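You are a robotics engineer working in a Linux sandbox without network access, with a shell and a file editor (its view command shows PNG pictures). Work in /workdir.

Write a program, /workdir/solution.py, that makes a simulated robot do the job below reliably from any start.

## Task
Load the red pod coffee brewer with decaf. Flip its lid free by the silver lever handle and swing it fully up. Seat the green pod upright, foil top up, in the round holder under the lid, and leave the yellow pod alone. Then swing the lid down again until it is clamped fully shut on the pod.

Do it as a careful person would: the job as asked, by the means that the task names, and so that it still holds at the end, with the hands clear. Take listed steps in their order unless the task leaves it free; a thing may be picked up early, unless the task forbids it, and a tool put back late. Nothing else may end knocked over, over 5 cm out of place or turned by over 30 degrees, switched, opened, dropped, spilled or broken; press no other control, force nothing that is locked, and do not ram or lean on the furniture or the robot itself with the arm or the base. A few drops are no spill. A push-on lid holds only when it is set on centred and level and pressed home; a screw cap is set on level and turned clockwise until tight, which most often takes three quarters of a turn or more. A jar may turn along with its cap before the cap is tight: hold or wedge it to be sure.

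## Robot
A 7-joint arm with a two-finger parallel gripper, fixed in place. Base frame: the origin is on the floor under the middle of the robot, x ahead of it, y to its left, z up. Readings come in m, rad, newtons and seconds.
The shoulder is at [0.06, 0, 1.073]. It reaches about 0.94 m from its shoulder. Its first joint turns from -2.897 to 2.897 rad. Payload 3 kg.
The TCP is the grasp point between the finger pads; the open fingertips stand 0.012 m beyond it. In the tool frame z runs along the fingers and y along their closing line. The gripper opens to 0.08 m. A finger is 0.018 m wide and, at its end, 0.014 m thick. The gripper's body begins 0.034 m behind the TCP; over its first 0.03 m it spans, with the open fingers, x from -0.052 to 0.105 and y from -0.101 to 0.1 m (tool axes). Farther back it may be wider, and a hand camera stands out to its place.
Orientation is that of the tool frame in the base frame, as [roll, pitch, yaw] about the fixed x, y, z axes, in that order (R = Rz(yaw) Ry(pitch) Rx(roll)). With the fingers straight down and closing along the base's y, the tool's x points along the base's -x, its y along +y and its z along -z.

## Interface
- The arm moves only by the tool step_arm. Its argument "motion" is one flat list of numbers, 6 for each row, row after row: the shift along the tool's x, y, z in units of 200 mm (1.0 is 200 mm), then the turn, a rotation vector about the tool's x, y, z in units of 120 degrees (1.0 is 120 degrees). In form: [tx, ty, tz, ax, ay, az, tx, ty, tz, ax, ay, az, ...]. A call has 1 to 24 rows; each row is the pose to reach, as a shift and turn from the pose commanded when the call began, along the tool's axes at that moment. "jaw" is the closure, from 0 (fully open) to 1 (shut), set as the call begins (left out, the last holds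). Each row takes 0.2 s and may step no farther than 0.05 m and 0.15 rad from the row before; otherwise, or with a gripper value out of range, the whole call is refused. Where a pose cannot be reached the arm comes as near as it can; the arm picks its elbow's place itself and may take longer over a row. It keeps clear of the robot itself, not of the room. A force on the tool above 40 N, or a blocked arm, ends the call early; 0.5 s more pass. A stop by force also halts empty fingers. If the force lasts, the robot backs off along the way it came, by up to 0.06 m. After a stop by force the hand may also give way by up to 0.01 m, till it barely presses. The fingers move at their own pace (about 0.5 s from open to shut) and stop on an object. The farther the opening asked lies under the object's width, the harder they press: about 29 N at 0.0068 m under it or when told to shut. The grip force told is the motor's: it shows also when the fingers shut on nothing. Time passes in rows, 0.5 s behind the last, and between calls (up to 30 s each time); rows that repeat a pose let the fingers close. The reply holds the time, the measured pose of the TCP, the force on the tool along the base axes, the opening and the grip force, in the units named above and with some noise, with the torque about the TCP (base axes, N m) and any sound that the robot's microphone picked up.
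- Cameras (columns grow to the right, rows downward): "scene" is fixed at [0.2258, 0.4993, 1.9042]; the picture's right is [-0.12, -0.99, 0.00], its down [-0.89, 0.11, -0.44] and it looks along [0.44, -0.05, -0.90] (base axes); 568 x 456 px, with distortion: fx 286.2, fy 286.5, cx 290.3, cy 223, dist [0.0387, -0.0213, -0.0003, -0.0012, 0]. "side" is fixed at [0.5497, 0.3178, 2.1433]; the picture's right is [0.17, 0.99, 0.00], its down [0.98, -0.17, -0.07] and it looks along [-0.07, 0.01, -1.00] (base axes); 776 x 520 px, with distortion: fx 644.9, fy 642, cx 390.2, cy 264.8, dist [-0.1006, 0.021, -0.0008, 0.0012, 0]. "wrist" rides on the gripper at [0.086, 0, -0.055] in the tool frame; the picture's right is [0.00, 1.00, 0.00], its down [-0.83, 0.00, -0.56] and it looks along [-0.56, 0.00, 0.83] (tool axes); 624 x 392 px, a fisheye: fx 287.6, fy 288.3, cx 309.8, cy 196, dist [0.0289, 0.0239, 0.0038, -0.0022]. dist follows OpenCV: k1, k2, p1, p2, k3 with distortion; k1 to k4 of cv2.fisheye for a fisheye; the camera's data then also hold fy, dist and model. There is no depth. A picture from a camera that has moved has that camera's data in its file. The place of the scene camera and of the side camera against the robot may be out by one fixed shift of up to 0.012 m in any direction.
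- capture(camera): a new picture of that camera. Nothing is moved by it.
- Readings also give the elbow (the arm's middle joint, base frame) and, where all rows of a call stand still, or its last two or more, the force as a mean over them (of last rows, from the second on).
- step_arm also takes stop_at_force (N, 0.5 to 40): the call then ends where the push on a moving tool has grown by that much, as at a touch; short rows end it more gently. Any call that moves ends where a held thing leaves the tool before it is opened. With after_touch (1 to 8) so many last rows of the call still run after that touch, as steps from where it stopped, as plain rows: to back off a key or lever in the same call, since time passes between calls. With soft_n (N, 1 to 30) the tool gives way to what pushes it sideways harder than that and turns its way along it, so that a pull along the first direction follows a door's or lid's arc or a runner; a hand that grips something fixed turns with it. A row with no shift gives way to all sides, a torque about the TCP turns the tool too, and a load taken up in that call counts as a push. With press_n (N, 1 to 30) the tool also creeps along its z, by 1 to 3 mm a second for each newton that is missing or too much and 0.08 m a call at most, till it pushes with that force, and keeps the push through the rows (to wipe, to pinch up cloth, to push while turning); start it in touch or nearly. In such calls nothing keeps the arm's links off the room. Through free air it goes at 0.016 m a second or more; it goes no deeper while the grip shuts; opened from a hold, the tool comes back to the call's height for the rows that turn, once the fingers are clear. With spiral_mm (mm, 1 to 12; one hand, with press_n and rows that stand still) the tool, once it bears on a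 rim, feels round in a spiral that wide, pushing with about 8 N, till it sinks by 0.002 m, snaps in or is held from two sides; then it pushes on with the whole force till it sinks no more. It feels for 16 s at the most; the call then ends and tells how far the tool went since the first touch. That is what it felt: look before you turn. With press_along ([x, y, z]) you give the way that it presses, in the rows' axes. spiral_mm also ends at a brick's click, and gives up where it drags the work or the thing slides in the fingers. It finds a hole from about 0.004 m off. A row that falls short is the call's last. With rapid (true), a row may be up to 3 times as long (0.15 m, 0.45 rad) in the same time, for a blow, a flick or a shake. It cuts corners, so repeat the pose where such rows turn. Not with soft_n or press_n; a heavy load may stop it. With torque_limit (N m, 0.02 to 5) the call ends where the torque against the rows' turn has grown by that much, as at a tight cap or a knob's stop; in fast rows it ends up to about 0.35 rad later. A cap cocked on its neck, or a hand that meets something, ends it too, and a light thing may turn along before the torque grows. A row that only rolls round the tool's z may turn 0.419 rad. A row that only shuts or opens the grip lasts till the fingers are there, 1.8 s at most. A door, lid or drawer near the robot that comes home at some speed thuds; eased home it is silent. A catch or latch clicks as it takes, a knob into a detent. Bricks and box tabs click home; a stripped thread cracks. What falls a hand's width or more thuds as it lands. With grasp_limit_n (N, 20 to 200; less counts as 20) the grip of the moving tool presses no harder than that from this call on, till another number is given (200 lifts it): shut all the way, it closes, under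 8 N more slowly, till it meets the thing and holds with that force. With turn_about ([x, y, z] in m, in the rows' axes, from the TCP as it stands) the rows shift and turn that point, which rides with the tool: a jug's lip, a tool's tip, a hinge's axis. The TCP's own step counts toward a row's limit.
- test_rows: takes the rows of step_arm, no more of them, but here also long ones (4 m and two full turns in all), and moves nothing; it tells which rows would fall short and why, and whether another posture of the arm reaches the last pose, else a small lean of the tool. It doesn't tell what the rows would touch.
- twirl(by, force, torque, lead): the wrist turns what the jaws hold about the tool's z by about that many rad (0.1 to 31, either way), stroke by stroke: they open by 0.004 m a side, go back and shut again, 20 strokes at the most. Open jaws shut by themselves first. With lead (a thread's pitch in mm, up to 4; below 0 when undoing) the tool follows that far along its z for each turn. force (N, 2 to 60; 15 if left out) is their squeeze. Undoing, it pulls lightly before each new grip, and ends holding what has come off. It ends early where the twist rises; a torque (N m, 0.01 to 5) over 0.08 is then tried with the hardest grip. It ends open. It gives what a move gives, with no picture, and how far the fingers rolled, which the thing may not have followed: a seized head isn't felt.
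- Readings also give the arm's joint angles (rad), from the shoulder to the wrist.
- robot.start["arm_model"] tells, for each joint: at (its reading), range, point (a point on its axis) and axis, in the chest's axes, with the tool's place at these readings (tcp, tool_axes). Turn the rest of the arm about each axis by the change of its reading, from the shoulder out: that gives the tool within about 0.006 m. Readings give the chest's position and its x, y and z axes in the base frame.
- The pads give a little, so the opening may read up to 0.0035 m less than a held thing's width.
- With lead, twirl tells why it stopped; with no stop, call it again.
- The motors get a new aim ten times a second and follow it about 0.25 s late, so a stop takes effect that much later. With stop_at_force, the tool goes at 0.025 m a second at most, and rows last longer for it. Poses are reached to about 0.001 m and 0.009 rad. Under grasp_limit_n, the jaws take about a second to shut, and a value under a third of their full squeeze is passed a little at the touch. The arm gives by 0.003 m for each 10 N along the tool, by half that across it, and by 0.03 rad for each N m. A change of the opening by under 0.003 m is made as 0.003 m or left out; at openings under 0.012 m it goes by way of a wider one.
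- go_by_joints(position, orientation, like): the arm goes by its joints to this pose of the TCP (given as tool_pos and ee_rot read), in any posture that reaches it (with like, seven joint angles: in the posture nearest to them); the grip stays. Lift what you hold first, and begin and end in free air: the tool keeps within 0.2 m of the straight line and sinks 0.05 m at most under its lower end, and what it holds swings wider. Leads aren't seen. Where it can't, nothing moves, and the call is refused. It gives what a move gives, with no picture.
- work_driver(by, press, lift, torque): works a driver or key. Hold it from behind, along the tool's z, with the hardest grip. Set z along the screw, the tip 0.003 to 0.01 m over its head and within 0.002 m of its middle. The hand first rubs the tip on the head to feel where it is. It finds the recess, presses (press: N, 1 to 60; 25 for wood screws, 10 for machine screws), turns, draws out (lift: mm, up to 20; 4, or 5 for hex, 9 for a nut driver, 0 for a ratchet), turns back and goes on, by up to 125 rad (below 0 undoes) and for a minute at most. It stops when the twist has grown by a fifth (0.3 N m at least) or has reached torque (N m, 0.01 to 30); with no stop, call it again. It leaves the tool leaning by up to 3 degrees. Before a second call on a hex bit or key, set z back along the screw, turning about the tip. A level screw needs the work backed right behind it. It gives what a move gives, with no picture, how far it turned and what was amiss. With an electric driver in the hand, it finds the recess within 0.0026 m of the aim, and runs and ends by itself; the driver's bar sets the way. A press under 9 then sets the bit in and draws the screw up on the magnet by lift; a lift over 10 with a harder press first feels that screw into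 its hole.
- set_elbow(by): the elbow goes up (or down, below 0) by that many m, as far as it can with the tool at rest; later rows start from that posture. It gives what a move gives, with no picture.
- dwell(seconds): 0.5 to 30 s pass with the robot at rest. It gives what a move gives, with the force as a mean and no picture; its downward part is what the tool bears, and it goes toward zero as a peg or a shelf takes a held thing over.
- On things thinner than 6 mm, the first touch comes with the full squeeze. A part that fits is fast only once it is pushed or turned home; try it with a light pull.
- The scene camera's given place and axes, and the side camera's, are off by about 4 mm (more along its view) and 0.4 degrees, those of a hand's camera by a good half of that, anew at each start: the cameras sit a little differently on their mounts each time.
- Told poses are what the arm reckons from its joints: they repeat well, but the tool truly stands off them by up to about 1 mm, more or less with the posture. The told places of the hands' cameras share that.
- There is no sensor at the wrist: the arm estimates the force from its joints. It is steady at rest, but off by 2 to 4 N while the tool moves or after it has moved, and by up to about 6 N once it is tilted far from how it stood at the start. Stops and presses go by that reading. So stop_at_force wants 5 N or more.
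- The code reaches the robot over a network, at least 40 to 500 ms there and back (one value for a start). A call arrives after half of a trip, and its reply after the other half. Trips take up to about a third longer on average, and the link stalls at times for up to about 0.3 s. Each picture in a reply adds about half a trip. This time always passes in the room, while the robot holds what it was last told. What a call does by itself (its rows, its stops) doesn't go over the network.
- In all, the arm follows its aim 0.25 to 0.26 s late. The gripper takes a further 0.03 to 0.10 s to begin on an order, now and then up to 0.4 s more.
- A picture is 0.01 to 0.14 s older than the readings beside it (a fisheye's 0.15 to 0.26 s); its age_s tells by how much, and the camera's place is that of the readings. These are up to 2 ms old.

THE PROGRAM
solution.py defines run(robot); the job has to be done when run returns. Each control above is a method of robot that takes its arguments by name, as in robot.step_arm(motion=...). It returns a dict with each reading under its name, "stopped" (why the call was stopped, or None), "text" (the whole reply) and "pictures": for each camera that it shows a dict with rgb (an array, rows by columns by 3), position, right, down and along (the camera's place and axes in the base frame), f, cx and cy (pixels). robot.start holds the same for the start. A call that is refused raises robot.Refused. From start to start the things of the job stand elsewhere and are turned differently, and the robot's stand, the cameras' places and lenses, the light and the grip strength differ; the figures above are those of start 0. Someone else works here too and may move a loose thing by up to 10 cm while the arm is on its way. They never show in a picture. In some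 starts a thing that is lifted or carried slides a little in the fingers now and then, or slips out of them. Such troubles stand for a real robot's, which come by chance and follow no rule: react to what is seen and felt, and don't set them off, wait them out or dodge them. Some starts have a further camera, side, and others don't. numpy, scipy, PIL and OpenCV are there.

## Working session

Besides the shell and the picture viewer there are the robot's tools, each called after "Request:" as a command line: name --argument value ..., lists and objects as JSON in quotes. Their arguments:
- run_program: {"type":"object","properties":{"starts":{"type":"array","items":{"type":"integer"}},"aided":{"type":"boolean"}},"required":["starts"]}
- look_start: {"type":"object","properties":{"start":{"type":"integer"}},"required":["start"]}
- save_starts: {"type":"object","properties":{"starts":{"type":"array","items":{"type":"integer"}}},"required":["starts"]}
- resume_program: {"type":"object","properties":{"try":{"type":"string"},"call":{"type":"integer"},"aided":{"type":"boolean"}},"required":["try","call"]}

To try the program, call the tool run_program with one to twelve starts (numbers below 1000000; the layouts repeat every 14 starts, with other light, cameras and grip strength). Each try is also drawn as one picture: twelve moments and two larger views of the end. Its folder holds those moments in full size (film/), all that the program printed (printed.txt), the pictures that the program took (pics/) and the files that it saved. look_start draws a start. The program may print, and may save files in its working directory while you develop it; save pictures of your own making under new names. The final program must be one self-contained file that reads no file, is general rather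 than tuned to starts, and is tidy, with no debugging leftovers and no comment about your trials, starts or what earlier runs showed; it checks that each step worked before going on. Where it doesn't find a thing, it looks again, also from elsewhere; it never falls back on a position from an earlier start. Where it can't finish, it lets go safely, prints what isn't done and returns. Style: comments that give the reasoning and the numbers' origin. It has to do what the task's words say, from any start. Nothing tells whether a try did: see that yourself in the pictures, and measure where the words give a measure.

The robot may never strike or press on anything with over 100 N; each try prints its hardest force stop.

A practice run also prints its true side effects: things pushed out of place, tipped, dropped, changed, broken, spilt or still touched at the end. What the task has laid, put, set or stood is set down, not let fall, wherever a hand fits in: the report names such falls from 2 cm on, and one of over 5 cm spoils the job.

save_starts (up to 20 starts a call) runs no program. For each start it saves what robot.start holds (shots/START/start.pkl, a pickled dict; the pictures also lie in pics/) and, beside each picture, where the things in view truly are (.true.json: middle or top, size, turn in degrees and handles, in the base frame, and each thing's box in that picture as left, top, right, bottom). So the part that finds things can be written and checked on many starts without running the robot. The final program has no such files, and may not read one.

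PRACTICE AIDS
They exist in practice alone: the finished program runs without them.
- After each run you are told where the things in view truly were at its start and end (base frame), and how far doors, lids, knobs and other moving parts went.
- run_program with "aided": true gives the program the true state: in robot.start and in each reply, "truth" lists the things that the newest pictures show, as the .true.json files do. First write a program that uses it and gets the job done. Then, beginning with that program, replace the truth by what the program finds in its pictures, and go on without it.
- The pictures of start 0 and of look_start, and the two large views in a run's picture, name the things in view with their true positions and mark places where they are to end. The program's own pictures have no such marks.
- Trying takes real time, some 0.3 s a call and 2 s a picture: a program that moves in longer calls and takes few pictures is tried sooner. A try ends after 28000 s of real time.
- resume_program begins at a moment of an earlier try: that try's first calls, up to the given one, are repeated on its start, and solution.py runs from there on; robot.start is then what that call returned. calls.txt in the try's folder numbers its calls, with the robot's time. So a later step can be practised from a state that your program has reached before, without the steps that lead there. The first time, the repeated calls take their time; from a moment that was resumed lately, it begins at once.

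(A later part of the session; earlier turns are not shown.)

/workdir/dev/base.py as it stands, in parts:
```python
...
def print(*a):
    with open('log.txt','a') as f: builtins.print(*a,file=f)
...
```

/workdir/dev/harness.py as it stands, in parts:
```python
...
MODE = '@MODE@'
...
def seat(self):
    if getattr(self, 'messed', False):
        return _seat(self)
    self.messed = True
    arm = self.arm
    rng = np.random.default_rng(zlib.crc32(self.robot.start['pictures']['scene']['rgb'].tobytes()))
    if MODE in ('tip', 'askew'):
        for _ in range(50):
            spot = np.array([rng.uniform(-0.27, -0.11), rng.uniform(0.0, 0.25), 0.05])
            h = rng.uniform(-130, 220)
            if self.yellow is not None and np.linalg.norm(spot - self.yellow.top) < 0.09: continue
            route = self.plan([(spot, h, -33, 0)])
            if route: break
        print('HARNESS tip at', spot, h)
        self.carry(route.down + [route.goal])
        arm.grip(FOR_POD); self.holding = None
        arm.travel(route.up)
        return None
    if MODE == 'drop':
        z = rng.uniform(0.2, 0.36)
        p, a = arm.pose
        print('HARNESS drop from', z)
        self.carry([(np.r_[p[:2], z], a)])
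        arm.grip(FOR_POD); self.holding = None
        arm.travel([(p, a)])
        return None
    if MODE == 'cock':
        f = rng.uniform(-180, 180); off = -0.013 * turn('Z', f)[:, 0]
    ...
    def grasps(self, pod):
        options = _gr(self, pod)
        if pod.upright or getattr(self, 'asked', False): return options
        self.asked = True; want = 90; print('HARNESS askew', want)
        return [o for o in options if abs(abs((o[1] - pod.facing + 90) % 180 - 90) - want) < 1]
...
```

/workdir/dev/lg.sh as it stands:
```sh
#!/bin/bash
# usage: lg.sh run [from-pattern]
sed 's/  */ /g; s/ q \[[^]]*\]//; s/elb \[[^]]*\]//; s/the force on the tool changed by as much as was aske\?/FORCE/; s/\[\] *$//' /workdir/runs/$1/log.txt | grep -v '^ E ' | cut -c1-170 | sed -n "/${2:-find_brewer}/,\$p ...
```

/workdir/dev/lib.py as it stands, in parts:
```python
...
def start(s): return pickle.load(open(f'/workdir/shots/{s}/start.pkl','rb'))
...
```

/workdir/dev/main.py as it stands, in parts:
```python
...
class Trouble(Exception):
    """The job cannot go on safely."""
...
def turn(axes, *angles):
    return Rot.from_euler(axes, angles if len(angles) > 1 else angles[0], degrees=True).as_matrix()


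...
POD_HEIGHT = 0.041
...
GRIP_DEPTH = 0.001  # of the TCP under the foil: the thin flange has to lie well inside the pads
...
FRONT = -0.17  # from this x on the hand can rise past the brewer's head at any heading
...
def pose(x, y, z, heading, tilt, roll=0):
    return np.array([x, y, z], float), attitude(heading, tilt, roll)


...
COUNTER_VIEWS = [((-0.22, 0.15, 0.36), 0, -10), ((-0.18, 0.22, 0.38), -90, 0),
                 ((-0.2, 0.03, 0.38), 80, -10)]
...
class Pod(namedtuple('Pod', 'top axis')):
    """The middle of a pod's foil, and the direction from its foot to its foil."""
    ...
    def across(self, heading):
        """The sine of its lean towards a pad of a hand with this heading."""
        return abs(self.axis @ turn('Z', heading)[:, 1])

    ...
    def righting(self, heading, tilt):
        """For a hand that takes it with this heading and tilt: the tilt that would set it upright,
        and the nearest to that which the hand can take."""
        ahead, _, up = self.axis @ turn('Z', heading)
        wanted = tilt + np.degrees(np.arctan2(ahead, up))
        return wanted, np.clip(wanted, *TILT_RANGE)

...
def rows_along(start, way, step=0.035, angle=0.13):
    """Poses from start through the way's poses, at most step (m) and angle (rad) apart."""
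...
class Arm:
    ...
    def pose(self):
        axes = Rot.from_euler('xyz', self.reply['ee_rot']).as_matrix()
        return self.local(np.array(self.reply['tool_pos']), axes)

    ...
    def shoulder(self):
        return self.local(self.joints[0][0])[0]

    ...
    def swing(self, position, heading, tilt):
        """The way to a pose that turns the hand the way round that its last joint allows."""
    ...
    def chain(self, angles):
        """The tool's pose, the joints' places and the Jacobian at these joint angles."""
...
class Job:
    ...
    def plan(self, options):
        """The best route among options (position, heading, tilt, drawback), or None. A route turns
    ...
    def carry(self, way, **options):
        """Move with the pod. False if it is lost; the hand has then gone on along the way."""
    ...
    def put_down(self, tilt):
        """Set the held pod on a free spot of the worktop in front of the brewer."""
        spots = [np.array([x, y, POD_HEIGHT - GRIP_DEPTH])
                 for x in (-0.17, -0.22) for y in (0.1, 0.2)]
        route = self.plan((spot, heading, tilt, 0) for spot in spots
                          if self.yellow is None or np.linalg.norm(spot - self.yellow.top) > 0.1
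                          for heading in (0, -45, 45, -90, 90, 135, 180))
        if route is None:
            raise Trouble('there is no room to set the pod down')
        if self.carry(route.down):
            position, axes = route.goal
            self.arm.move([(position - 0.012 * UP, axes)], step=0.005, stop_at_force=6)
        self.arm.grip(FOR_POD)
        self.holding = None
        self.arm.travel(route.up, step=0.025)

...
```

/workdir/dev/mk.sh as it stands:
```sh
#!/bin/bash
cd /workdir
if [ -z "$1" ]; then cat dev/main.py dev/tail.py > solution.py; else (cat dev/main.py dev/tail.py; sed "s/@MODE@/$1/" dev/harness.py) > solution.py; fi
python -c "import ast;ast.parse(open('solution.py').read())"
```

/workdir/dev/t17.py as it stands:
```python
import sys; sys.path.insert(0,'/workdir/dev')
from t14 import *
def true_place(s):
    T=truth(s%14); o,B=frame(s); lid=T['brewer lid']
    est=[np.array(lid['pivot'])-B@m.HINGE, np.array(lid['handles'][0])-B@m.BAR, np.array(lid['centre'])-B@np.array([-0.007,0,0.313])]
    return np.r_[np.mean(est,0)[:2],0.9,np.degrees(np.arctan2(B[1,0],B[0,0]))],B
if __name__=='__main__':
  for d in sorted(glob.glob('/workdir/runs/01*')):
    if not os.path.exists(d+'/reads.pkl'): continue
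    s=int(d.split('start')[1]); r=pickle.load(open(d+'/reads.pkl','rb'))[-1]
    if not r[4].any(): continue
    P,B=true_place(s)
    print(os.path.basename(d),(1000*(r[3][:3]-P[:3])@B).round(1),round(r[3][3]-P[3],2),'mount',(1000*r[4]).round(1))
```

Request:
run_program --starts '[12,6,0]' --aided true

```text
start 12: the program ran to its end; ended at 269 s after 108 calls; force stops 0; side effects: none; picture: runs/027_start12/film.png
truly, at the start (base frame, m): brewer lid middle [0.625, 0.378, 1.213], turned to -0.0 degrees (shut 0.0, open 95.0); decaf pod middle [0.419, 0.421, 0.92], turned -42.0 degrees; brewer pod holder top [0.63, 0.383, 1.179], turned -45.0 degrees; back window lock middle [0.631, -0.001, 1.573], turned to 0.0 degrees (shut 0.0, open 100.0); back window middle [0.638, 0.005, 1.315], slid to 0.0 (shut 0.0, open 0.36)
truly, at the end (base frame, m): brewer lid middle [0.625, 0.378, 1.213], turned to -0.0 degrees (shut 0.0, open 95.0); decaf pod middle [0.631, 0.383, 1.201], turned -18.0 degrees; brewer pod holder top [0.63, 0.383, 1.179], turned -45.0 degrees; back window middle [0.638, 0.005, 1.315], slid to 0.0 (shut 0.0, open 0.36); large cup button middle [0.745, 0.455, 1.214], slid to -0.0 (shut 0.0, open 0.004); small cup button middle [0.702, 0.497, 1.214], slid to -0.0 (shut 0.0, open 0.004); back window lock middle [0.631, -0.001, 1.573], turned to 0.0 degrees (shut 0.0, open 100.0); pod coffee brewer middle [0.696, 0.448, 1.055], turned -45.0 degrees
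truly, parts that move: brewer lid turns from 0 (shut) to 95 (open) degrees: -0 at the start, -0 to 95 on the way, -0 at the end; back window lock turns from 0 (shut) to 100 (open) degrees: 0 at the start, 0 to 0 on the way, 0 at the end; back window slides from 0 (shut) to 360 (open) mm: 0 at the start, 0 to 0 on the way, 0 at the end; small cup button slides from 0 (shut) to 4 (open) mm: -0 at the start, -0 to -0 on the way, -0 at the end; large cup button slides from 0 (shut) to 4 (open) mm: -0 at the start, -0 to -0 on the way, -0 at the end
The lid is up, at 94.7 degrees.
HARNESS tip at [-0.1287  0.0487  0.05  ] 110.80276655055167
HARNESS askew 90
The pod leant by 80 degrees; it is stood up first.
The pod leant by 80 degrees; it is stood up first.
The pod is not as it was seen before.
The pod is seated, 0.9 mm off centre.
The lid is shut, at 0.1 degrees.
The brewer is loaded with the decaf pod and shut.

start 6: the program ran to its end; ended at 246 s after 113 calls; force stops 0; side effects: none; picture: runs/027_start6/film.png
truly, at the start (base frame, m): brewer lid middle [0.625, 0.378, 1.213], turned to -0.0 degrees (shut 0.0, open 95.0); decaf pod middle [0.439, 0.476, 0.92], turned 115.0 degrees; back window lock middle [0.631, -0.001, 1.573], turned to 0.0 degrees (shut 0.0, open 100.0); back window middle [0.638, 0.005, 1.315], slid to 0.0 (shut 0.0, open 0.36)
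truly, at the end (base frame, m): brewer lid middle [0.625, 0.378, 1.213], turned to -0.0 degrees (shut 0.0, open 95.0); decaf pod middle [0.632, 0.385, 1.201], turned 126.0 degrees; back window middle [0.638, 0.005, 1.315], slid to 0.0 (shut 0.0, open 0.36); small cup button middle [0.702, 0.497, 1.214], slid to -0.0 (shut 0.0, open 0.004); large cup button middle [0.745, 0.455, 1.214], slid to -0.0 (shut 0.0, open 0.004); back window lock middle [0.631, -0.001, 1.573], turned to 0.0 degrees (shut 0.0, open 100.0); pod coffee brewer middle [0.696, 0.448, 1.055], turned -45.0 degrees
truly, parts that move: brewer lid turns from 0 (shut) to 95 (open) degrees: -0 at the start, -0 to 95 on the way, -0 at the end; back window lock turns from 0 (shut) to 100 (open) degrees: 0 at the start, 0 to 0 on the way, 0 at the end; back window slides from 0 (shut) to 360 (open) mm: 0 at the start, 0 to 0 on the way, 0 at the end; small cup button slides from 0 (shut) to 4 (open) mm: -0 at the start, -0 to -0 on the way, -0 at the end; large cup button slides from 0 (shut) to 4 (open) mm: -0 at the start, -0 to -0 on the way, -0 at the end
The lid is up, at 94.6 degrees.
HARNESS tip at [-0.1517  0.1137  0.05  ] 78.26275315518183
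HARNESS askew 90
The pod leant by 80 degrees; it is stood up first.
The pod leant by 80 degrees; it is stood up first.
The pod is seated, 1.2 mm off centre.
The lid is shut, at 0.4 degrees.
The brewer is loaded with the decaf pod and shut.

start 0: the program ran to its end; ended at 236 s after 105 calls; force stops 0; side effects: none; picture: runs/027_start0/film.png
truly, at the start (base frame, m): brewer lid middle [0.625, 0.378, 1.213], turned to -0.0 degrees (shut 0.0, open 95.0); decaf pod middle [0.473, 0.422, 0.92], turned -50.0 degrees; brewer pod holder top [0.63, 0.383, 1.179], turned -45.0 degrees; back window middle [0.638, 0.005, 1.315], slid to 0.0 (shut 0.0, open 0.36); back window lock middle [0.631, -0.001, 1.573], turned to 0.0 degrees (shut 0.0, open 100.0)
truly, at the end (base frame, m): brewer lid middle [0.625, 0.378, 1.213], turned to -0.0 degrees (shut 0.0, open 95.0); decaf pod middle [0.63, 0.382, 1.201], turned 19.0 degrees; brewer pod holder top [0.63, 0.383, 1.179], turned -45.0 degrees; back window middle [0.638, 0.005, 1.315], slid to 0.0 (shut 0.0, open 0.36); large cup button middle [0.745, 0.455, 1.214], slid to -0.0 (shut 0.0, open 0.004); small cup button middle [0.702, 0.497, 1.214], slid to -0.0 (shut 0.0, open 0.004); back window lock middle [0.631, -0.001, 1.573], turned to 0.0 degrees (shut 0.0, open 100.0); pod coffee brewer middle [0.696, 0.448, 1.055], turned -45.0 degrees
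truly, parts that move: brewer lid turns from 0 (shut) to 95 (open) degrees: -0 at the start, -0 to 95 on the way, -0 at the end; back window slides from 0 (shut) to 360 (open) mm: 0 at the start, 0 to 0 on the way, 0 at the end; back window lock turns from 0 (shut) to 100 (open) degrees: 0 at the start, 0 to 0 on the way, 0 at the end; small cup button slides from 0 (shut) to 4 (open) mm: -0 at the start, -0 to -0 on the way, -0 at the end; large cup button slides from 0 (shut) to 4 (open) mm: -0 at the start, -0 to -0 on the way, -0 at the end
The lid is up, at 95.0 degrees.
HARNESS tip at [-0.2131  0.1517  0.05  ] 35.04542410068663
HARNESS askew 90
The pod leant by 80 degrees; it is stood up first.
The pod leant by 80 degrees; it is stood up first.
The pod is seated, 1.1 mm off centre.
The lid is shut, at 0.1 degrees.
The brewer is loaded with the decaf pod and shut.
```

```bash
cd /workdir; python - <<'EOF'
p='dev/harness.py'; s=open(p).read()
s=s.replace("if MODE in ('tip', 'askew'):","if MODE in ('tip', 'askew', 'invert'):")
s=s.replace("    if MODE == 'drop':\n","""    if MODE == 'blind':
        self.carry(arm.swing((FRONT, 0.05, 0.37), 0, self.pod_tilt) + [pose(0, 0, 0.37, 0, self.pod_tilt), pose(0, 0, 0.33, 0, self.pod_tilt)])
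        raise Trouble('HARNESS gives up')
    if MODE == 'drop':
""")
s+='''
if MODE == 'invert':
    _rg, _pd = Pod.righting, Job.put_down
    Pod.righting = lambda self, h, t: _rg(Pod(self.top, -self.axis), h, t)
    def put_down(self, tilt):
        global POD_HEIGHT
        Pod.righting = _rg; Job.put_down = _pd
        print('HARNESS invert'); keep = POD_HEIGHT; POD_HEIGHT = 0.028
        _pd(self, tilt); POD_HEIGHT = keep
    Job.put_down = put_down

if MODE == 'blind':
    _run, _picture = run, Job.picture
    def picture(self, camera='wrist'):
        view = _picture(self, camera)
        if camera != 'wrist': view.colours['red'][0][:] = 0
        return view
    Job.picture = picture
    _spot = spot_brewer
    def spot_brewer(views):
        if not getattr(spot_brewer, 'done', 0):
            spot_brewer.done = 1; return None
        r = _spot(views); print('HARNESS spot', r); return r
'''
open(p,'w').write(s)
EOF
dev/mk.sh invert
```

```text
(no output)
```

Request:
run_program --starts '[0,6]' --aided true

```text
start 0: the program ran to its end; ended at 492 s after 208 calls; force stops 0; side effects: pod tipped; picture: runs/028_start0/film.png
truly, at the start (base frame, m): brewer lid middle [0.625, 0.378, 1.213], turned to -0.0 degrees (shut 0.0, open 95.0); decaf pod middle [0.473, 0.422, 0.92], turned -50.0 degrees; brewer pod holder top [0.63, 0.383, 1.179], turned -45.0 degrees; back window middle [0.638, 0.005, 1.315], slid to 0.0 (shut 0.0, open 0.36); back window lock middle [0.631, -0.001, 1.573], turned to 0.0 degrees (shut 0.0, open 100.0)
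truly, at the end (base frame, m): brewer lid middle [0.677, 0.43, 1.307], turned to 94.5 degrees (shut 0.0, open 95.0); decaf pod middle [0.435, 0.33, 0.92], turned 135.0 degrees; brewer pod holder top [0.63, 0.383, 1.179], turned -45.0 degrees; small cup button middle [0.702, 0.497, 1.214], slid to -0.0 (shut 0.0, open 0.004); large cup button middle [0.745, 0.455, 1.214], slid to -0.0 (shut 0.0, open 0.004); pod coffee brewer middle [0.696, 0.448, 1.055], turned -45.0 degrees; back window middle [0.638, 0.005, 1.315], slid to 0.0 (shut 0.0, open 0.36); breakfast blend pod middle [0.255, 0.424, 0.92], turned -135.0 degrees; sugar jar lid middle [0.527, 0.668, 1.055], turned -135.0 degrees
truly, parts that move: brewer lid turns from 0 (shut) to 95 (open) degrees: -0 at the start, -0 to 95 on the way, 94.5 at the end; back window slides from 0 (shut) to 360 (open) mm: 0 at the start, 0 to 0 on the way, 0 at the end; back window lock turns from 0 (shut) to 100 (open) degrees: 0 at the start, 0 to 0 on the way, 0 at the end; small cup button slides from 0 (shut) to 4 (open) mm: -0 at the start, -0 to -0 on the way, -0 at the end; large cup button slides from 0 (shut) to 4 (open) mm: -0 at the start, -0 to -0 on the way, -0 at the end
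The lid is up, at 94.7 degrees.
HARNESS tip at [-0.2131  0.1517  0.05  ] 35.04542410068663
The pod leant by 80 degrees; it is stood up first.
HARNESS invert
The pod leant by 180 degrees; it is stood up first.
The pod leant by 80 degrees; it is stood up first.
The pod leant by 80 degrees; it is stood up first.
The pod leant by 80 degrees; it is stood up first.
The pod leant by 80 degrees; it is stood up first.
The pod leant by 80 degrees; it is stood up first.
The pod leant by 80 degrees; it is stood up first.
The pod leant by 80 degrees; it is stood up first.
The pod leant by 80 degrees; it is stood up first.
The pod leant by 80 degrees; it is stood up first.
Not done: seating the green pod, shutting the lid (the pod could not be seated).

start 6: the program ran to its end; ended at 467 s after 203 calls; force stops 0; side effects: pod tipped; picture: runs/028_start6/film.png
truly, at the start (base frame, m): brewer lid middle [0.625, 0.378, 1.213], turned to -0.0 degrees (shut 0.0, open 95.0); decaf pod middle [0.439, 0.476, 0.92], turned 115.0 degrees; back window lock middle [0.631, -0.001, 1.573], turned to 0.0 degrees (shut 0.0, open 100.0); back window middle [0.638, 0.005, 1.315], slid to 0.0 (shut 0.0, open 0.36)
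truly, at the end (base frame, m): brewer lid middle [0.677, 0.43, 1.307], turned to 94.5 degrees (shut 0.0, open 95.0); decaf pod middle [0.439, 0.323, 0.92], turned 109.0 degrees; brewer pod holder top [0.63, 0.382, 1.179], turned -45.0 degrees; small cup button middle [0.702, 0.497, 1.214], slid to -0.0 (shut 0.0, open 0.004); large cup button middle [0.745, 0.455, 1.214], slid to -0.0 (shut 0.0, open 0.004); pod coffee brewer middle [0.696, 0.448, 1.055], turned -45.0 degrees; back window middle [0.638, 0.005, 1.315], slid to 0.0 (shut 0.0, open 0.36); breakfast blend pod middle [0.255, 0.424, 0.92], turned -135.0 degrees; sugar jar lid middle [0.527, 0.668, 1.055], turned -135.0 degrees
truly, parts that move: brewer lid turns from 0 (shut) to 95 (open) degrees: -0 at the start, -0 to 95 on the way, 94.5 at the end; back window lock turns from 0 (shut) to 100 (open) degrees: 0 at the start, 0 to 0 on the way, 0 at the end; back window slides from 0 (shut) to 360 (open) mm: 0 at the start, 0 to 0 on the way, 0 at the end; small cup button slides from 0 (shut) to 4 (open) mm: -0 at the start, -0 to -0 on the way, -0 at the end; large cup button slides from 0 (shut) to 4 (open) mm: -0 at the start, -0 to -0 on the way, -0 at the end
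The lid is up, at 94.8 degrees.
HARNESS tip at [-0.1517  0.1137  0.05  ] 78.26275315518183
The pod leant by 80 degrees; it is stood up first.
HARNESS invert
The pod leant by 180 degrees; it is stood up first.
The pod leant by 80 degrees; it is stood up first.
The pod leant by 80 degrees; it is stood up first.
The pod has slipped out of the fingers.
The pod leant by 180 degrees; it is stood up first.
The pod leant by 80 degrees; it is stood up first.
The pod has slipped out of the fingers.
The pod leant by 80 degrees; it is stood up first.
The pod leant by 80 degrees; it is stood up first.
The pod leant by 80 degrees; it is stood up first.
Not done: seating the green pod, shutting the lid (the pod could not be seated).
```

```bash
cd /workdir; dev/mk.sh blind
```

```text
(no output)
```

Request:
run_program --starts '[2,5,11]' --aided true

```text
start 2: the program ran to its end; ended at 97 s after 46 calls; force stops 0; side effects: none; picture: runs/029_start2/film.png
truly, at the start (base frame, m): brewer lid middle [0.275, 0.609, 1.213], turned to -0.0 degrees (shut 0.0, open 95.0); decaf pod middle [0.059, 0.567, 0.92], turned -147.0 degrees; brewer pod holder top [0.275, 0.616, 1.179], turned 0.0 degrees; back window lock middle [0.547, 0.346, 1.573], turned to 0.0 degrees (shut 0.0, open 100.0); back window middle [0.548, 0.355, 1.315], slid to 0.0 (shut 0.0, open 0.36)
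truly, at the end (base frame, m): brewer lid middle [0.275, 0.681, 1.307], turned to 93.2 degrees (shut 0.0, open 95.0); decaf pod middle [0.175, 0.448, 0.92], turned -147.0 degrees; brewer pod holder top [0.275, 0.616, 1.179], turned 0.0 degrees; small cup button middle [0.245, 0.748, 1.214], slid to -0.0 (shut 0.0, open 0.004); large cup button middle [0.305, 0.748, 1.214], slid to -0.0 (shut 0.0, open 0.004); pod coffee brewer middle [0.275, 0.709, 1.055], turned 0.0 degrees; back window middle [0.548, 0.355, 1.315], slid to 0.0 (shut 0.0, open 0.36); breakfast blend pod middle [-0.02, 0.38, 0.92], turned -90.0 degrees; sugar jar lid middle [0.0, 0.745, 1.055], turned -90.0 degrees
truly, parts that move: brewer lid turns from 0 (shut) to 95 (open) degrees: -0 at the start, -0 to 95 on the way, 93.2 at the end; back window lock turns from 0 (shut) to 100 (open) degrees: 0 at the start, 0 to 0 on the way, 0 at the end; back window slides from 0 (shut) to 360 (open) mm: 0 at the start, 0 to 0 on the way, 0 at the end; large cup button slides from 0 (shut) to 4 (open) mm: -0 at the start, -0 to -0 on the way, -0 at the end; small cup button slides from 0 (shut) to 4 (open) mm: -0 at the start, -0 to -0 on the way, -0 at the end
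HARNESS spot [ 0.2662  0.6005  0.92   90.5442]
HARNESS spot [ 0.276   0.6114  0.9    90.8304]
The lid is up, at 93.4 degrees.
Not done: seating the green pod, shutting the lid (HARNESS gives up).

start 5: the program ran to its end; ended at 105 s after 50 calls; force stops 0; side effects: none; picture: runs/029_start5/film.png
truly, at the start (base frame, m): brewer lid middle [0.709, -0.175, 1.213], turned to -0.0 degrees (shut 0.0, open 95.0); decaf pod middle [0.641, 0.152, 0.92], turned -45.0 degrees
truly, at the end (base frame, m): brewer lid middle [0.783, -0.175, 1.307], turned to 94.7 degrees (shut 0.0, open 95.0); decaf pod middle [0.547, -0.073, 0.92], turned -88.0 degrees; brewer pod holder top [0.716, -0.175, 1.179], turned -90.0 degrees; small cup button middle [0.848, -0.145, 1.214], slid to -0.0 (shut 0.0, open 0.004); large cup button middle [0.848, -0.205, 1.214], slid to -0.0 (shut 0.0, open 0.004); pod coffee brewer middle [0.809, -0.175, 1.055], turned -90.0 degrees; back window middle [0.455, -0.448, 1.315], slid to 0.0 (shut 0.0, open 0.36); breakfast blend pod middle [0.48, 0.12, 0.92], turned 180.0 degrees; sugar jar lid middle [0.845, 0.1, 1.055], turned -180.0 degrees
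truly, parts that move: brewer lid turns from 0 (shut) to 95 (open) degrees: -0 at the start, -0 to 95 on the way, 94.7 at the end; back window slides from 0 (shut) to 360 (open) mm: 0 at the start, 0 to 0 on the way, 0 at the end; back window lock turns from 0 (shut) to 100 (open) degrees: 0 at the start, 0 to 0 on the way, 0 at the end; small cup button slides from 0 (shut) to 4 (open) mm: -0 at the start, -0 to -0 on the way, -0 at the end; large cup button slides from 0 (shut) to 4 (open) mm: -0 at the start, -0 to -0 on the way, -0 at the end
HARNESS spot [ 0.7103 -0.1746  0.9    -0.355 ]
HARNESS spot [ 0.7205 -0.1864  0.89    4.7101]
The lid is up, at 94.7 degrees.
The pod is not as it was seen before.
Not done: seating the green pod, shutting the lid (HARNESS gives up).

start 11: the program ran to its end; ended at 94 s after 46 calls; force stops 0; side effects: none; picture: runs/029_start11/film.png
truly, at the start (base frame, m): brewer lid middle [0.661, 0.413, 1.213], turned to -0.0 degrees (shut 0.0, open 95.0); decaf pod middle [0.434, 0.472, 0.92], turned -84.0 degrees
truly, at the end (base frame, m): brewer lid middle [0.712, 0.464, 1.307], turned to 93.3 degrees (shut 0.0, open 95.0); decaf pod middle [0.476, 0.367, 0.92], turned -84.0 degrees; brewer pod holder top [0.665, 0.418, 1.179], turned -45.0 degrees; small cup button middle [0.738, 0.532, 1.214], slid to -0.0 (shut 0.0, open 0.004); large cup button middle [0.78, 0.49, 1.214], slid to -0.0 (shut 0.0, open 0.004); pod coffee brewer middle [0.731, 0.484, 1.055], turned -45.0 degrees; back window middle [0.674, 0.04, 1.315], slid to 0.0 (shut 0.0, open 0.36); breakfast blend pod middle [0.29, 0.46, 0.92], turned -135.0 degrees; sugar jar lid middle [0.562, 0.704, 1.055], turned -135.0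 degrees
truly, parts that move: brewer lid turns from 0 (shut) to 95 (open) degrees: -0 at the start, -0 to 94.9 on the way, 93.3 at the end; back window slides from 0 (shut) to 360 (open) mm: 0 at the start, 0 to 0 on the way, 0 at the end; back window lock turns from 0 (shut) to 100 (open) degrees: 0 at the start, 0 to 0 on the way, 0 at the end; small cup button slides from 0 (shut) to 4 (open) mm: -0 at the start, -0 to -0 on the way, -0 at the end; large cup button slides from 0 (shut) to 4 (open) mm: -0 at the start, -0 to -0 on the way, -0 at the end
HARNESS spot [ 0.6651  0.4026  0.89   51.4236]
HARNESS spot [ 0.6616  0.4129  0.89   44.0947]
The lid is up, at 93.0 degrees.
Not done: seating the green pod, shutting the lid (HARNESS gives up).
```

```bash
cd /workdir; dev/lg.sh 028_start0 'grip.seat' | grep -E 'PLAN|^put_down|^grip|FIT find_pods (green|cream).*\[(1\.|0\.[6-9].*)\]$' | head -60
```

```text
grip/seat t=84.7 p [-0.2134 0.1525 0.0499] F [ 1.5 -1.6 -0.7] w 0.0678  
 FIT find_pods cream [-0.2004 0.1567 0.0235 0. 0. 0. ] -> [-0.2023 0.1574 0.0235 -0.0005 0.0006 0.053 ] [1.]
 FIT find_pods cream [-0.2185 0.1464 0. 0. 0. 0. ] -> [-0.2177 0.1454 0. -0.0034 0.0007 0.0025] [0.72]
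 PLAN [-0.2031 0.1568 0.0235] 33.03817779662012 25 room 0.0088
 FIT find_pods cream [-0.1996 0.1576 0.0235 0. 0. 0. ] -> [-0.2025 0.1573 0.0234 0.0017 -0.004 0.0631] [0.73]
grip/pick_up t=102.0 p [-0.2037 0.1561 0.0236] F [-0. 0.8 0. ] w 0.046  
 PLAN [-0.17 0.2 0.027] 0 -35.0 room 0.012
put_down/put_down t=120.1 p [-0.1698 0.1999 0.0151] F [ 0. -1.1 0.3] w 0.0458  
grip/put_down t=121.8 p [-0.1698 0.1999 0.0151] F [ 0.4 -1.6 -0.7] w 0.0678  
put_down/put_down t=126.0 p [-0.1701 0.2005 0.3595] F [ 0.8 -1.8 -1.4] w 0.0678  
 FIT find_pods cream [-0.1685 0.1979 0. 0. 0. 0. ] -> [-0.1664 0.1987 0. 0.0039 0.0026 -0.0085] [1.]
 FIT find_pods cream [-0.1482 0.2034 0.0235 0. 0. 0. ] -> [-0.1501 0.2071 0.0235 -0.0005 0.0012 0.136 ] [0.62]
 PLAN [-0.1664 0.1987 0.0235] 463.40948142021693 -40 room 0.0085
 FIT find_pods cream [-0.1655 0.1975 0. 0. 0. 0. ] -> [-0.1654 0.1976 0.0001 -0.0005 0.0044 -0.0187] [0.7]
grip/pick_up t=143.5 p [-0.1656 0.1977 0.0234] F [ 1.6 -0.5 0.6] w 0.0428  
 PLAN [-0.17 0.1 0.04] 0 30.0 room 0.0169
put_down/load_pod t=165.4 p [-0.1699 0.0994 0.0283] F [1.2 1.2 0.1] w 0.0426  
grip/put_down t=167.0 p [-0.1699 0.0994 0.0283] F [ 1.1 1.3 -0.3] w 0.0676  
put_down/load_pod t=171.3 p [-0.171 0.0985 0.3603] F [ 0.4 1.3 -1.5] w 0.0676  
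 FIT find_pods cream [-0.1531 0.0901 0.0235 0. 0. 0. ] -> [-0.1552 0.0897 0.0235 0.0001 0.0018 -0.0329] [1.]
 FIT find_pods cream [-0.1742 0.0903 0. 0. 0. 0. ] -> [-0.1732 0.0885 -0. -0.0033 0.0005 0.1265] [0.72]
 PLAN [-0.1562 0.0897 0.0235] -1.8841139006774545 -10 room 0.009
 FIT find_pods cream [-0.1518 0.0908 0.0235 0. 0. 0. ] -> [-0.1555 0.0897 0.0233 -0.0003 -0.003 -0.0506] [0.95]
grip/pick_up t=184.8 p [-0.1564 0.0897 0.0235] F [ 0.3 -1.3 0.1] w 0.0458  
 PLAN [-0.17 0.1 0.04] 0 30.0 room 0.0169
put_down/load_pod t=201.6 p [-0.1693 0.1002 0.0416] F [ 0.1 -0.3 -0.3] w 0.0458  stopped in row 15: FORCE 
grip/put_down t=203.2 p [-0.1696 0.1004 0.042 ] F [ 0.1 0.8 -0.9] w 0.0678  
put_down/load_pod t=207.3 p [-0.1696 0.0979 0.3598] F [ 0.1 0.7 -1. ] w 0.0678  
 FIT find_pods cream [-0.1477 0.1006 0.0235 0. 0. 0. ] -> [-0.15 0.1004 0.0235 -0.0001 -0.0018 -0.0267] [1.]
 FIT find_pods cream [-0.1688 0.1008 0. 0. 0. 0. ] -> [-0.1679 0.0991 -0. -0.0006 0.0005 0.0506] [0.75]
 PLAN [-0.1509 0.1004 0.0235] -1.530188697247949 -5 room 0.0108
 FIT find_pods cream [-0.1464 0.1011 0.0235 0. 0. 0. ] -> [-0.15 0.1006 0.0233 -0.0001 -0.0075 -0.0254] [0.94]
grip/pick_up t=220.4 p [-0.1509 0.1006 0.023 ] F [ 1.4 -1.8 -0.5] w 0.0458  
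 PLAN [-0.17 0.1 0.04] 0 30.0 room 0.0169
put_down/load_pod t=236.9 p [-0.171 0.0995 0.0399] F [-1.8 -0.8 -1.9] w 0.0458  stopped in row 15: FORCE 
grip/put_down t=238.6 p [-0.1694 0.1002 0.0406] F [-0.7 -0. -1.5] w 0.0678  
put_down/load_pod t=242.6 p [-0.171 0.1002 0.3595] F [ 0.8 0.2 -1.6] w 0.0678  
 FIT find_pods cream [-0.1536 0.0996 0.0235 0. 0. 0. ] -> [-0.1556 0.0992 0.0235 -0.0001 0.0021 -0.0155] [1.]
 FIT find_pods cream [-0.1746 0.0997 0. 0. 0. 0. ] -> [-0.1737 0.0983 -0. -0. -0.0004 -0.0467] [0.66]
 PLAN [-0.1566 0.0992 0.0235] -0.8890989177696588 -10 room 0.0098
 FIT find_pods cream [-0.1519 0.0996 0.0235 0. 0. 0. ] -> [-0.1556 0.0994 0.0234 0.0002 -0.0023 -0.01 ] [0.94]
grip/pick_up t=256.1 p [-0.1569 0.1001 0.0238] F [ 0.7 -1.1 -0.8] w 0.0458  
 PLAN [-0.17 0.1 0.04] 0 30.0 room 0.0169
put_down/load_pod t=272.9 p [-0.17 0.099 0.0417] F [ 0.4 -1.4 -2.2] w 0.046  stopped in row 15: FORCE 
grip/put_down t=274.6 p [-0.1701 0.0995 0.0415] F [ 0.8 0.3 -0.2] w 0.0678  
put_down/load_pod t=278.7 p [-0.1704 0.0996 0.3605] F [ 0.7 0.4 -1.7] w 0.0678  
 FIT find_pods cream [-0.1487 0.1015 0.0235 0. 0. 0. ] -> [-0.1508 0.102 0.0235 -0.0001 -0.0002 0.0248] [1.]
 FIT find_pods cream [-0.1697 0.1017 0. 0. 0. 0. ] -> [-0.1689 0.0996 -0. -0.0029 0.0012 -0.0961] [0.72]
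 PLAN [-0.1518 0.1019 0.0235] 1.4245315296812056 -5 room 0.0108
 FIT find_pods cream [-0.1472 0.1015 0.0235 0. 0. 0. ] -> [-0.1508 0.102 0.0233 0.0002 -0.006 0.0327] [0.94]
grip/pick_up t=291.7 p [-0.152 0.1026 0.024 ] F [-0.3 -0.7 -0.5] w 0.0458  
 PLAN [-0.17 0.1 0.04] 0 30.0 room 0.0169
put_down/load_pod t=308.3 p [-0.1691 0.1012 0.0413] F [ 2. 0.8 -0.5] w 0.0458  stopped in row 15: FORCE 
grip/put_down t=309.9 p [-0.1699 0.1004 0.0415] F [ 0.5 0.6 -1. ] w 0.0678  
put_down/load_pod t=314.0 p [-0.1684 0.0993 0.3596] F [ 0.2 -0.2 -1.6] w 0.0678  
 FIT find_pods cream [-0.1526 0.1022 0.0235 0. 0. 0. ] -> [-0.1546 0.1027 0.0235 -0.0002 0.0006 0.0294] [1.]
 FIT find_pods cream [-0.1736 0.1024 0. 0. 0. 0. ] -> [-0.1724 0.1003 -0. -0.0019 -0.0001 -0.1039] [0.77]
 PLAN [-0.1556 0.1027 0.0235] 1.6865991853158853 -10 room 0.0071
 FIT find_pods cream [-0.1509 0.1024 0.0235 0. 0. 0. ] -> [-0.1547 0.1028 0.0234 0.0002 -0.0032 0.0326] [0.95]
grip/pick_up t=326.9 p [-0.1562 0.1025 0.0235] F [ 0.6 -1.4 0.4] w 0.046  
```

```bash
cd /workdir; cat > dev/t38.py <<'EOF'
import sys; sys.path.insert(0,'/workdir/dev')
from t21 import *
def job(s):
    st=start(s); j=m.Job(types.SimpleNamespace(start=st)); P,B=true_place(s); j.arm.place=P
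    rows=m.rows_along(j.arm.pose,j.arm.swing(*m.COUNTER_VIEWS[0]))
    ang=np.array(j.arm.reply['joint angles'])
    for p,a in rows:
        for _ in range(5):
            pos,ax,pts,J=j.arm.chain(ang); e=np.r_[p-pos,Rot.from_matrix(a@ax.T).as_rotvec()]; ang=ang+J.T@np.linalg.solve(J@J.T+1e-4*np.eye(6),e)
    F=m.turn('Z',P[3]); j.arm.reply=dict(st,**{'joint angles':ang,'tool_pos':F@p+P[:3],'ee_rot':Rot.from_matrix(F@a).as_euler('xyz')})
    j.yellow=m.Pod(np.array([-0.236,0.294,0.041]),m.UP)
    return j
if __name__=='__main__':
  for s in map(int,sys.argv[1:]):
    j=job(s); print('start',s,j.arm.shoulder.round(2))
    for c in [(-0.17,0.1),(-0.22,0.1),(-0.25,0.1),(-0.21,0.16),(-0.17,0.2),(-0.24,0.15)]:
        out=[]
        for f in range(0,360,45):
            ax=m.turn('ZY',f,80)[:,2]; pod=m.Pod(np.r_[c+0.02*ax[:2],0.0235],ax)
            r=j.plan(j.grasps(pod))
            out.append(None if r is None else (round(np.ptp(pod.righting(r.heading,r.tilt))),round(pod.across(r.heading),1)))
        print(c,' '.join('None' if o is None else '%2d/%.1f'%o for o in out))
EOF
(python dev/t38.py 0 2 > /tmp/a.txt &  python dev/t38.py 5 11 > /tmp/b.txt; wait); cat /tmp/a.txt /tmp/b.txt
```

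```text
start 0 [-0.67  0.13  0.17]
(-0.17, 0.1) 45/0.0 40/0.0 10/0.0 10/0.0 20/0.0 10/0.0 15/0.0 40/0.0
(-0.22, 0.1) 30/0.0 10/0.0 10/0.0 10/0.0 20/0.0 10/0.0 10/0.0 20/0.0
(-0.25, 0.1) 25/0.0 10/0.0 10/0.0 10/0.0 20/0.0 10/0.0 10/0.0 15/0.0
(-0.21, 0.16) 10/0.0 30/0.0 10/0.0 10/0.0 20/0.0 10/0.0 10/0.0 25/0.0
(-0.17, 0.2) 10/0.0 10/0.0 10/0.0 20/0.0 25/0.0 10/0.0 10/0.0 25/0.0
(-0.24, 0.15) 10/0.0 10/0.0 10/0.0 10/0.0 20/0.0 10/0.0 10/0.0 20/0.0
start 2 [-0.62  0.21  0.17]
(-0.17, 0.1) 45/0.0 40/0.0 10/0.0 10/0.0 20/0.0 10/0.0 15/0.0 40/0.0
(-0.22, 0.1) 30/0.0 10/0.0 10/0.0 10/0.0 20/0.0 10/0.0 10/0.0 20/0.0
(-0.25, 0.1) 25/0.0 10/0.0 10/0.0 10/0.0 20/0.0 10/0.0 10/0.0 15/0.0
(-0.21, 0.16) 10/0.0 30/0.0 10/0.0 10/0.0 20/0.0 10/0.0 10/0.0 25/0.0
(-0.17, 0.2) 10/0.0 10/0.0 10/0.0 20/0.0 30/0.0 10/0.0 10/0.0 25/0.0
(-0.24, 0.15) 10/0.0 10/0.0 10/0.0 10/0.0 25/0.0 10/0.0 10/0.0 20/0.0
start 5 [-0.66  0.17  0.17]
(-0.17, 0.1) 45/0.0 40/0.0 10/0.0 10/0.0 20/0.0 10/0.0 15/0.0 40/0.0
(-0.22, 0.1) 30/0.0 10/0.0 10/0.0 10/0.0 20/0.0 10/0.0 10/0.0 20/0.0
(-0.25, 0.1) 25/0.0 10/0.0 10/0.0 10/0.0 20/0.0 10/0.0 10/0.0 15/0.0
(-0.21, 0.16) 10/0.0 30/0.0 10/0.0 10/0.0 20/0.0 10/0.0 10/0.0 25/0.0
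(-0.17, 0.2) 10/0.0 10/0.0 10/0.0 20/0.0 25/0.0 20/0.0 10/0.0 25/0.0
(-0.24, 0.15) 10/0.0 10/0.0 10/0.0 10/0.0 20/0.0 10/0.0 10/0.0 20/0.0
start 11 [-0.72  0.13  0.17]
(-0.17, 0.1) 45/0.0 40/0.0 10/0.0 10/0.0 20/0.0 20/0.0 15/0.0 40/0.0
(-0.22, 0.1) 30/0.0 10/0.0 10/0.0 10/0.0 20/0.0 10/0.0 10/0.0 20/0.0
(-0.25, 0.1) 25/0.0 10/0.0 10/0.0 10/0.0 20/0.0 10/0.0 10/0.0 15/0.0
(-0.21, 0.16) 10/0.0 30/0.0 10/0.0 10/0.0 20/0.0 20/0.0 10/0.0 25/0.0
(-0.17, 0.2) 20/0.0 10/0.0 10/0.0 20/0.0 25/0.0 20/0.0 10/0.0 25/0.0
(-0.24, 0.15) 10/0.0 10/0.0 10/0.0 10/0.0 20/0.0 20/0.0 10/0.0 20/0.0
```

```bash
cd /workdir; python - <<'EOF'
p='dev/main.py'; s=open(p).read()
def rep(a,b):
    global s
    assert s.count(a)==1,(s.count(a),a); s=s.replace(a,b)
rep('''        """Set the held pod on a free spot of the worktop in front of the brewer."""
        spots = [np.array([x, y, POD_HEIGHT - GRIP_DEPTH])
                 for x in (-0.17, -0.22) for y in (0.1, 0.2)]
''','''        """Set the held pod on a free spot of the worktop, so far from the brewer that the hand can
        lean over it from any side, should it fall over."""
        spots = [np.array([x, y, POD_HEIGHT - GRIP_DEPTH])
                 for x, y in ((-0.24, 0.15), (-0.17, 0.2), (-0.24, 0.08))]
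''')
open(p,'w').write(s)
EOF
dev/lg.sh 028_start6 'grip.seat' | grep -vE 'FIT' | grep -B7 -A2 -E 'left the|leaves|slip|held thing' | head -50; dev/mk.sh invert
```

```text
grip/put_down t=239.7 p [-0.1704 0.1006 0.0404] F [ 0.9 -0.5 -0.8] w 0.0678  
put_down/load_pod t=243.7 p [-0.17 0.0982 0.3596] F [ 0.1 0.6 -0.4] w 0.0678  
search/load_pod t=245.9 p [-0.2202 0.1496 0.3608] F [ 0.8 -0.6 0.2] w 0.0678  
 PLAN [-0.1549 0.1025 0.0235] 4.159399056636352 -5 room 0.0108
pick_up/load_pod t=250.7 p [-0.1557 0.1035 0.0878] F [-0.9 0.5 0.1] w 0.0678  
pick_up/load_pod t=254.5 p [-0.1554 0.1027 0.0233] F [ 0.4 -0.8 0.4] w 0.0678  
grip/pick_up t=256.9 p [-0.1555 0.1026 0.0234] F [ 0.4 -0.8 0.5] w 0.0459  
carry/pick_up t=258.7 p [-0.1545 0.1018 0.0891] F [ 0.1 0.6 -0.1] w 0.0361  stopped in row 5: the held thing left the tool; the commanded pose is 
grip/carry t=260.1 p [-0.1546 0.1017 0.0891] F [ 0.1 0.4 -0.1] w 0.0  
carry/pick_up t=261.2 p [-0.1544 0.1019 0.0882] F [-0.2 -0.1 0.1] w 0.068  
--
grip/put_down t=335.1 p [-0.1698 0.1001 0.0395] F [-1.2 -0.2 -0.7] w 0.0678  
put_down/load_pod t=339.1 p [-0.1694 0.0996 0.3604] F [-0.3 -0.6 -1.1] w 0.0678  
search/load_pod t=341.3 p [-0.2204 0.15 0.3598] F [1.5 0.1 1.9] w 0.0678  
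 PLAN [-0.1567 0.0915 0.0235] -4.627923160074636 -10 room 0.0098
pick_up/load_pod t=346.1 p [-0.157 0.0922 0.088 ] F [0.1 1.2 1.2] w 0.0678  
pick_up/load_pod t=349.9 p [-0.1569 0.0918 0.0234] F [-0.2 0.6 2.8] w 0.0678  
grip/pick_up t=352.2 p [-0.1569 0.0918 0.0234] F [-0.1 0.6 2.7] w 0.0459  
carry/pick_up t=353.9 p [-0.1571 0.0912 0.0891] F [-1. -0.4 -0.2] w 0.0342  stopped in row 5: the held thing left the tool; the commanded pose is 
grip/carry t=355.3 p [-0.1571 0.0912 0.0891] F [-1.1 -0.4 -0.2] w 0.0  
carry/pick_up t=356.5 p [-0.1569 0.0912 0.0881] F [-0.3 -0. 0.3] w 0.068  
```

Request:
run_program --starts '[0,6]' --aided true

```text
start 0: the program ran to its end; ended at 288 s after 123 calls; force stops 0; side effects: none; picture: runs/030_start0/film.png
truly, at the start (base frame, m): brewer lid middle [0.625, 0.378, 1.213], turned to -0.0 degrees (shut 0.0, open 95.0); decaf pod middle [0.473, 0.422, 0.92], turned -50.0 degrees; brewer pod holder top [0.63, 0.383, 1.179], turned -45.0 degrees; back window middle [0.638, 0.005, 1.315], slid to 0.0 (shut 0.0, open 0.36); back window lock middle [0.631, -0.001, 1.573], turned to 0.0 degrees (shut 0.0, open 100.0)
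truly, at the end (base frame, m): brewer lid middle [0.626, 0.378, 1.213], turned to -0.0 degrees (shut 0.0, open 95.0); decaf pod middle [0.631, 0.383, 1.201], turned -50.0 degrees; brewer pod holder top [0.63, 0.382, 1.179], turned -45.0 degrees; back window middle [0.638, 0.005, 1.315], slid to 0.0 (shut 0.0, open 0.36); small cup button middle [0.702, 0.497, 1.214], slid to -0.0 (shut 0.0, open 0.004); large cup button middle [0.745, 0.455, 1.214], slid to -0.0 (shut 0.0, open 0.004); back window lock middle [0.631, -0.001, 1.573], turned to 0.0 degrees (shut 0.0, open 100.0); pod coffee brewer middle [0.696, 0.448, 1.055], turned -45.0 degrees
truly, parts that move: brewer lid turns from 0 (shut) to 95 (open) degrees: -0 at the start, -0 to 95 on the way, -0 at the end; back window slides from 0 (shut) to 360 (open) mm: 0 at the start, 0 to 0 on the way, 0 at the end; back window lock turns from 0 (shut) to 100 (open) degrees: 0 at the start, 0 to 0 on the way, 0 at the end; small cup button slides from 0 (shut) to 4 (open) mm: -0 at the start, -0 to -0 on the way, -0 at the end; large cup button slides from 0 (shut) to 4 (open) mm: -0 at the start, -0 to -0 on the way, -0 at the end
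The lid is up, at 94.3 degrees.
HARNESS tip at [-0.2131  0.1517  0.05  ] 35.04542410068663
The pod leant by 80 degrees; it is stood up first.
HARNESS invert
The pod leant by 180 degrees; it is stood up first.
The pod leant by 80 degrees; it is stood up first.
The pod is seated, 0.5 mm off centre.
The lid is shut, at 0.1 degrees.
The brewer is loaded with the decaf pod and shut.

start 6: the program ran to its end; ended at 317 s after 134 calls; force stops 0; side effects: pod tipped; pod was dropped, not set down; decaf pod was let fall 15 cm into its place; picture: runs/030_start6/film.png
truly, at the start (base frame, m): brewer lid middle [0.625, 0.378, 1.213], turned to -0.0 degrees (shut 0.0, open 95.0); decaf pod middle [0.439, 0.476, 0.92], turned 115.0 degrees; back window lock middle [0.631, -0.001, 1.573], turned to 0.0 degrees (shut 0.0, open 100.0); back window middle [0.638, 0.005, 1.315], slid to 0.0 (shut 0.0, open 0.36)
truly, at the end (base frame, m): brewer lid middle [0.678, 0.43, 1.307], turned to 94.6 degrees (shut 0.0, open 95.0); decaf pod middle [0.265, 0.376, 0.92], turned 9.0 degrees; brewer pod holder top [0.63, 0.382, 1.179], turned -45.0 degrees; breakfast blend pod middle [0.255, 0.424, 0.92], turned -135.0 degrees; sugar jar lid middle [0.527, 0.668, 1.055], turned -135.0 degrees; mercury glass sugar jar middle [0.527, 0.668, 0.965], turned -135.0 degrees; pod coffee brewer plug middle [0.505, 0.844, 1.08], turned -45.0 degrees
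truly, parts that move: brewer lid turns from 0 (shut) to 95 (open) degrees: -0 at the start, -0 to 95 on the way, 94.6 at the end; back window lock turns from 0 (shut) to 100 (open) degrees: 0 at the start, 0 to 0 on the way, 0 at the end; back window slides from 0 (shut) to 360 (open) mm: 0 at the start, 0 to 0 on the way, 0 at the end; small cup button slides from 0 (shut) to 4 (open) mm: -0 at the start, -0 to -0 on the way, -0 at the end; large cup button slides from 0 (shut) to 4 (open) mm: -0 at the start, -0 to -0 on the way, -0 at the end; cold tap turns from 0 (shut) to 85 (open) degrees: -0 at the start, -0 to -0 on the way, -0 at the end
The lid is up, at 94.9 degrees.
HARNESS tip at [-0.1517  0.1137  0.05  ] 78.26275315518183
The pod leant by 80 degrees; it is stood up first.
HARNESS invert
The pod is not as it was seen before.
The pod has slipped out of the fingers.
The pod is not as it was seen before.
The pod is not as it was seen before.
The pod is not as it was seen before.
The pod is not as it was seen before.
The pod is not as it was seen before.
The pod is not as it was seen before.
The pod is not as it was seen before.
The pod is not as it was seen before.
Not done: seating the green pod, shutting the lid (the pod could not be seated).
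```

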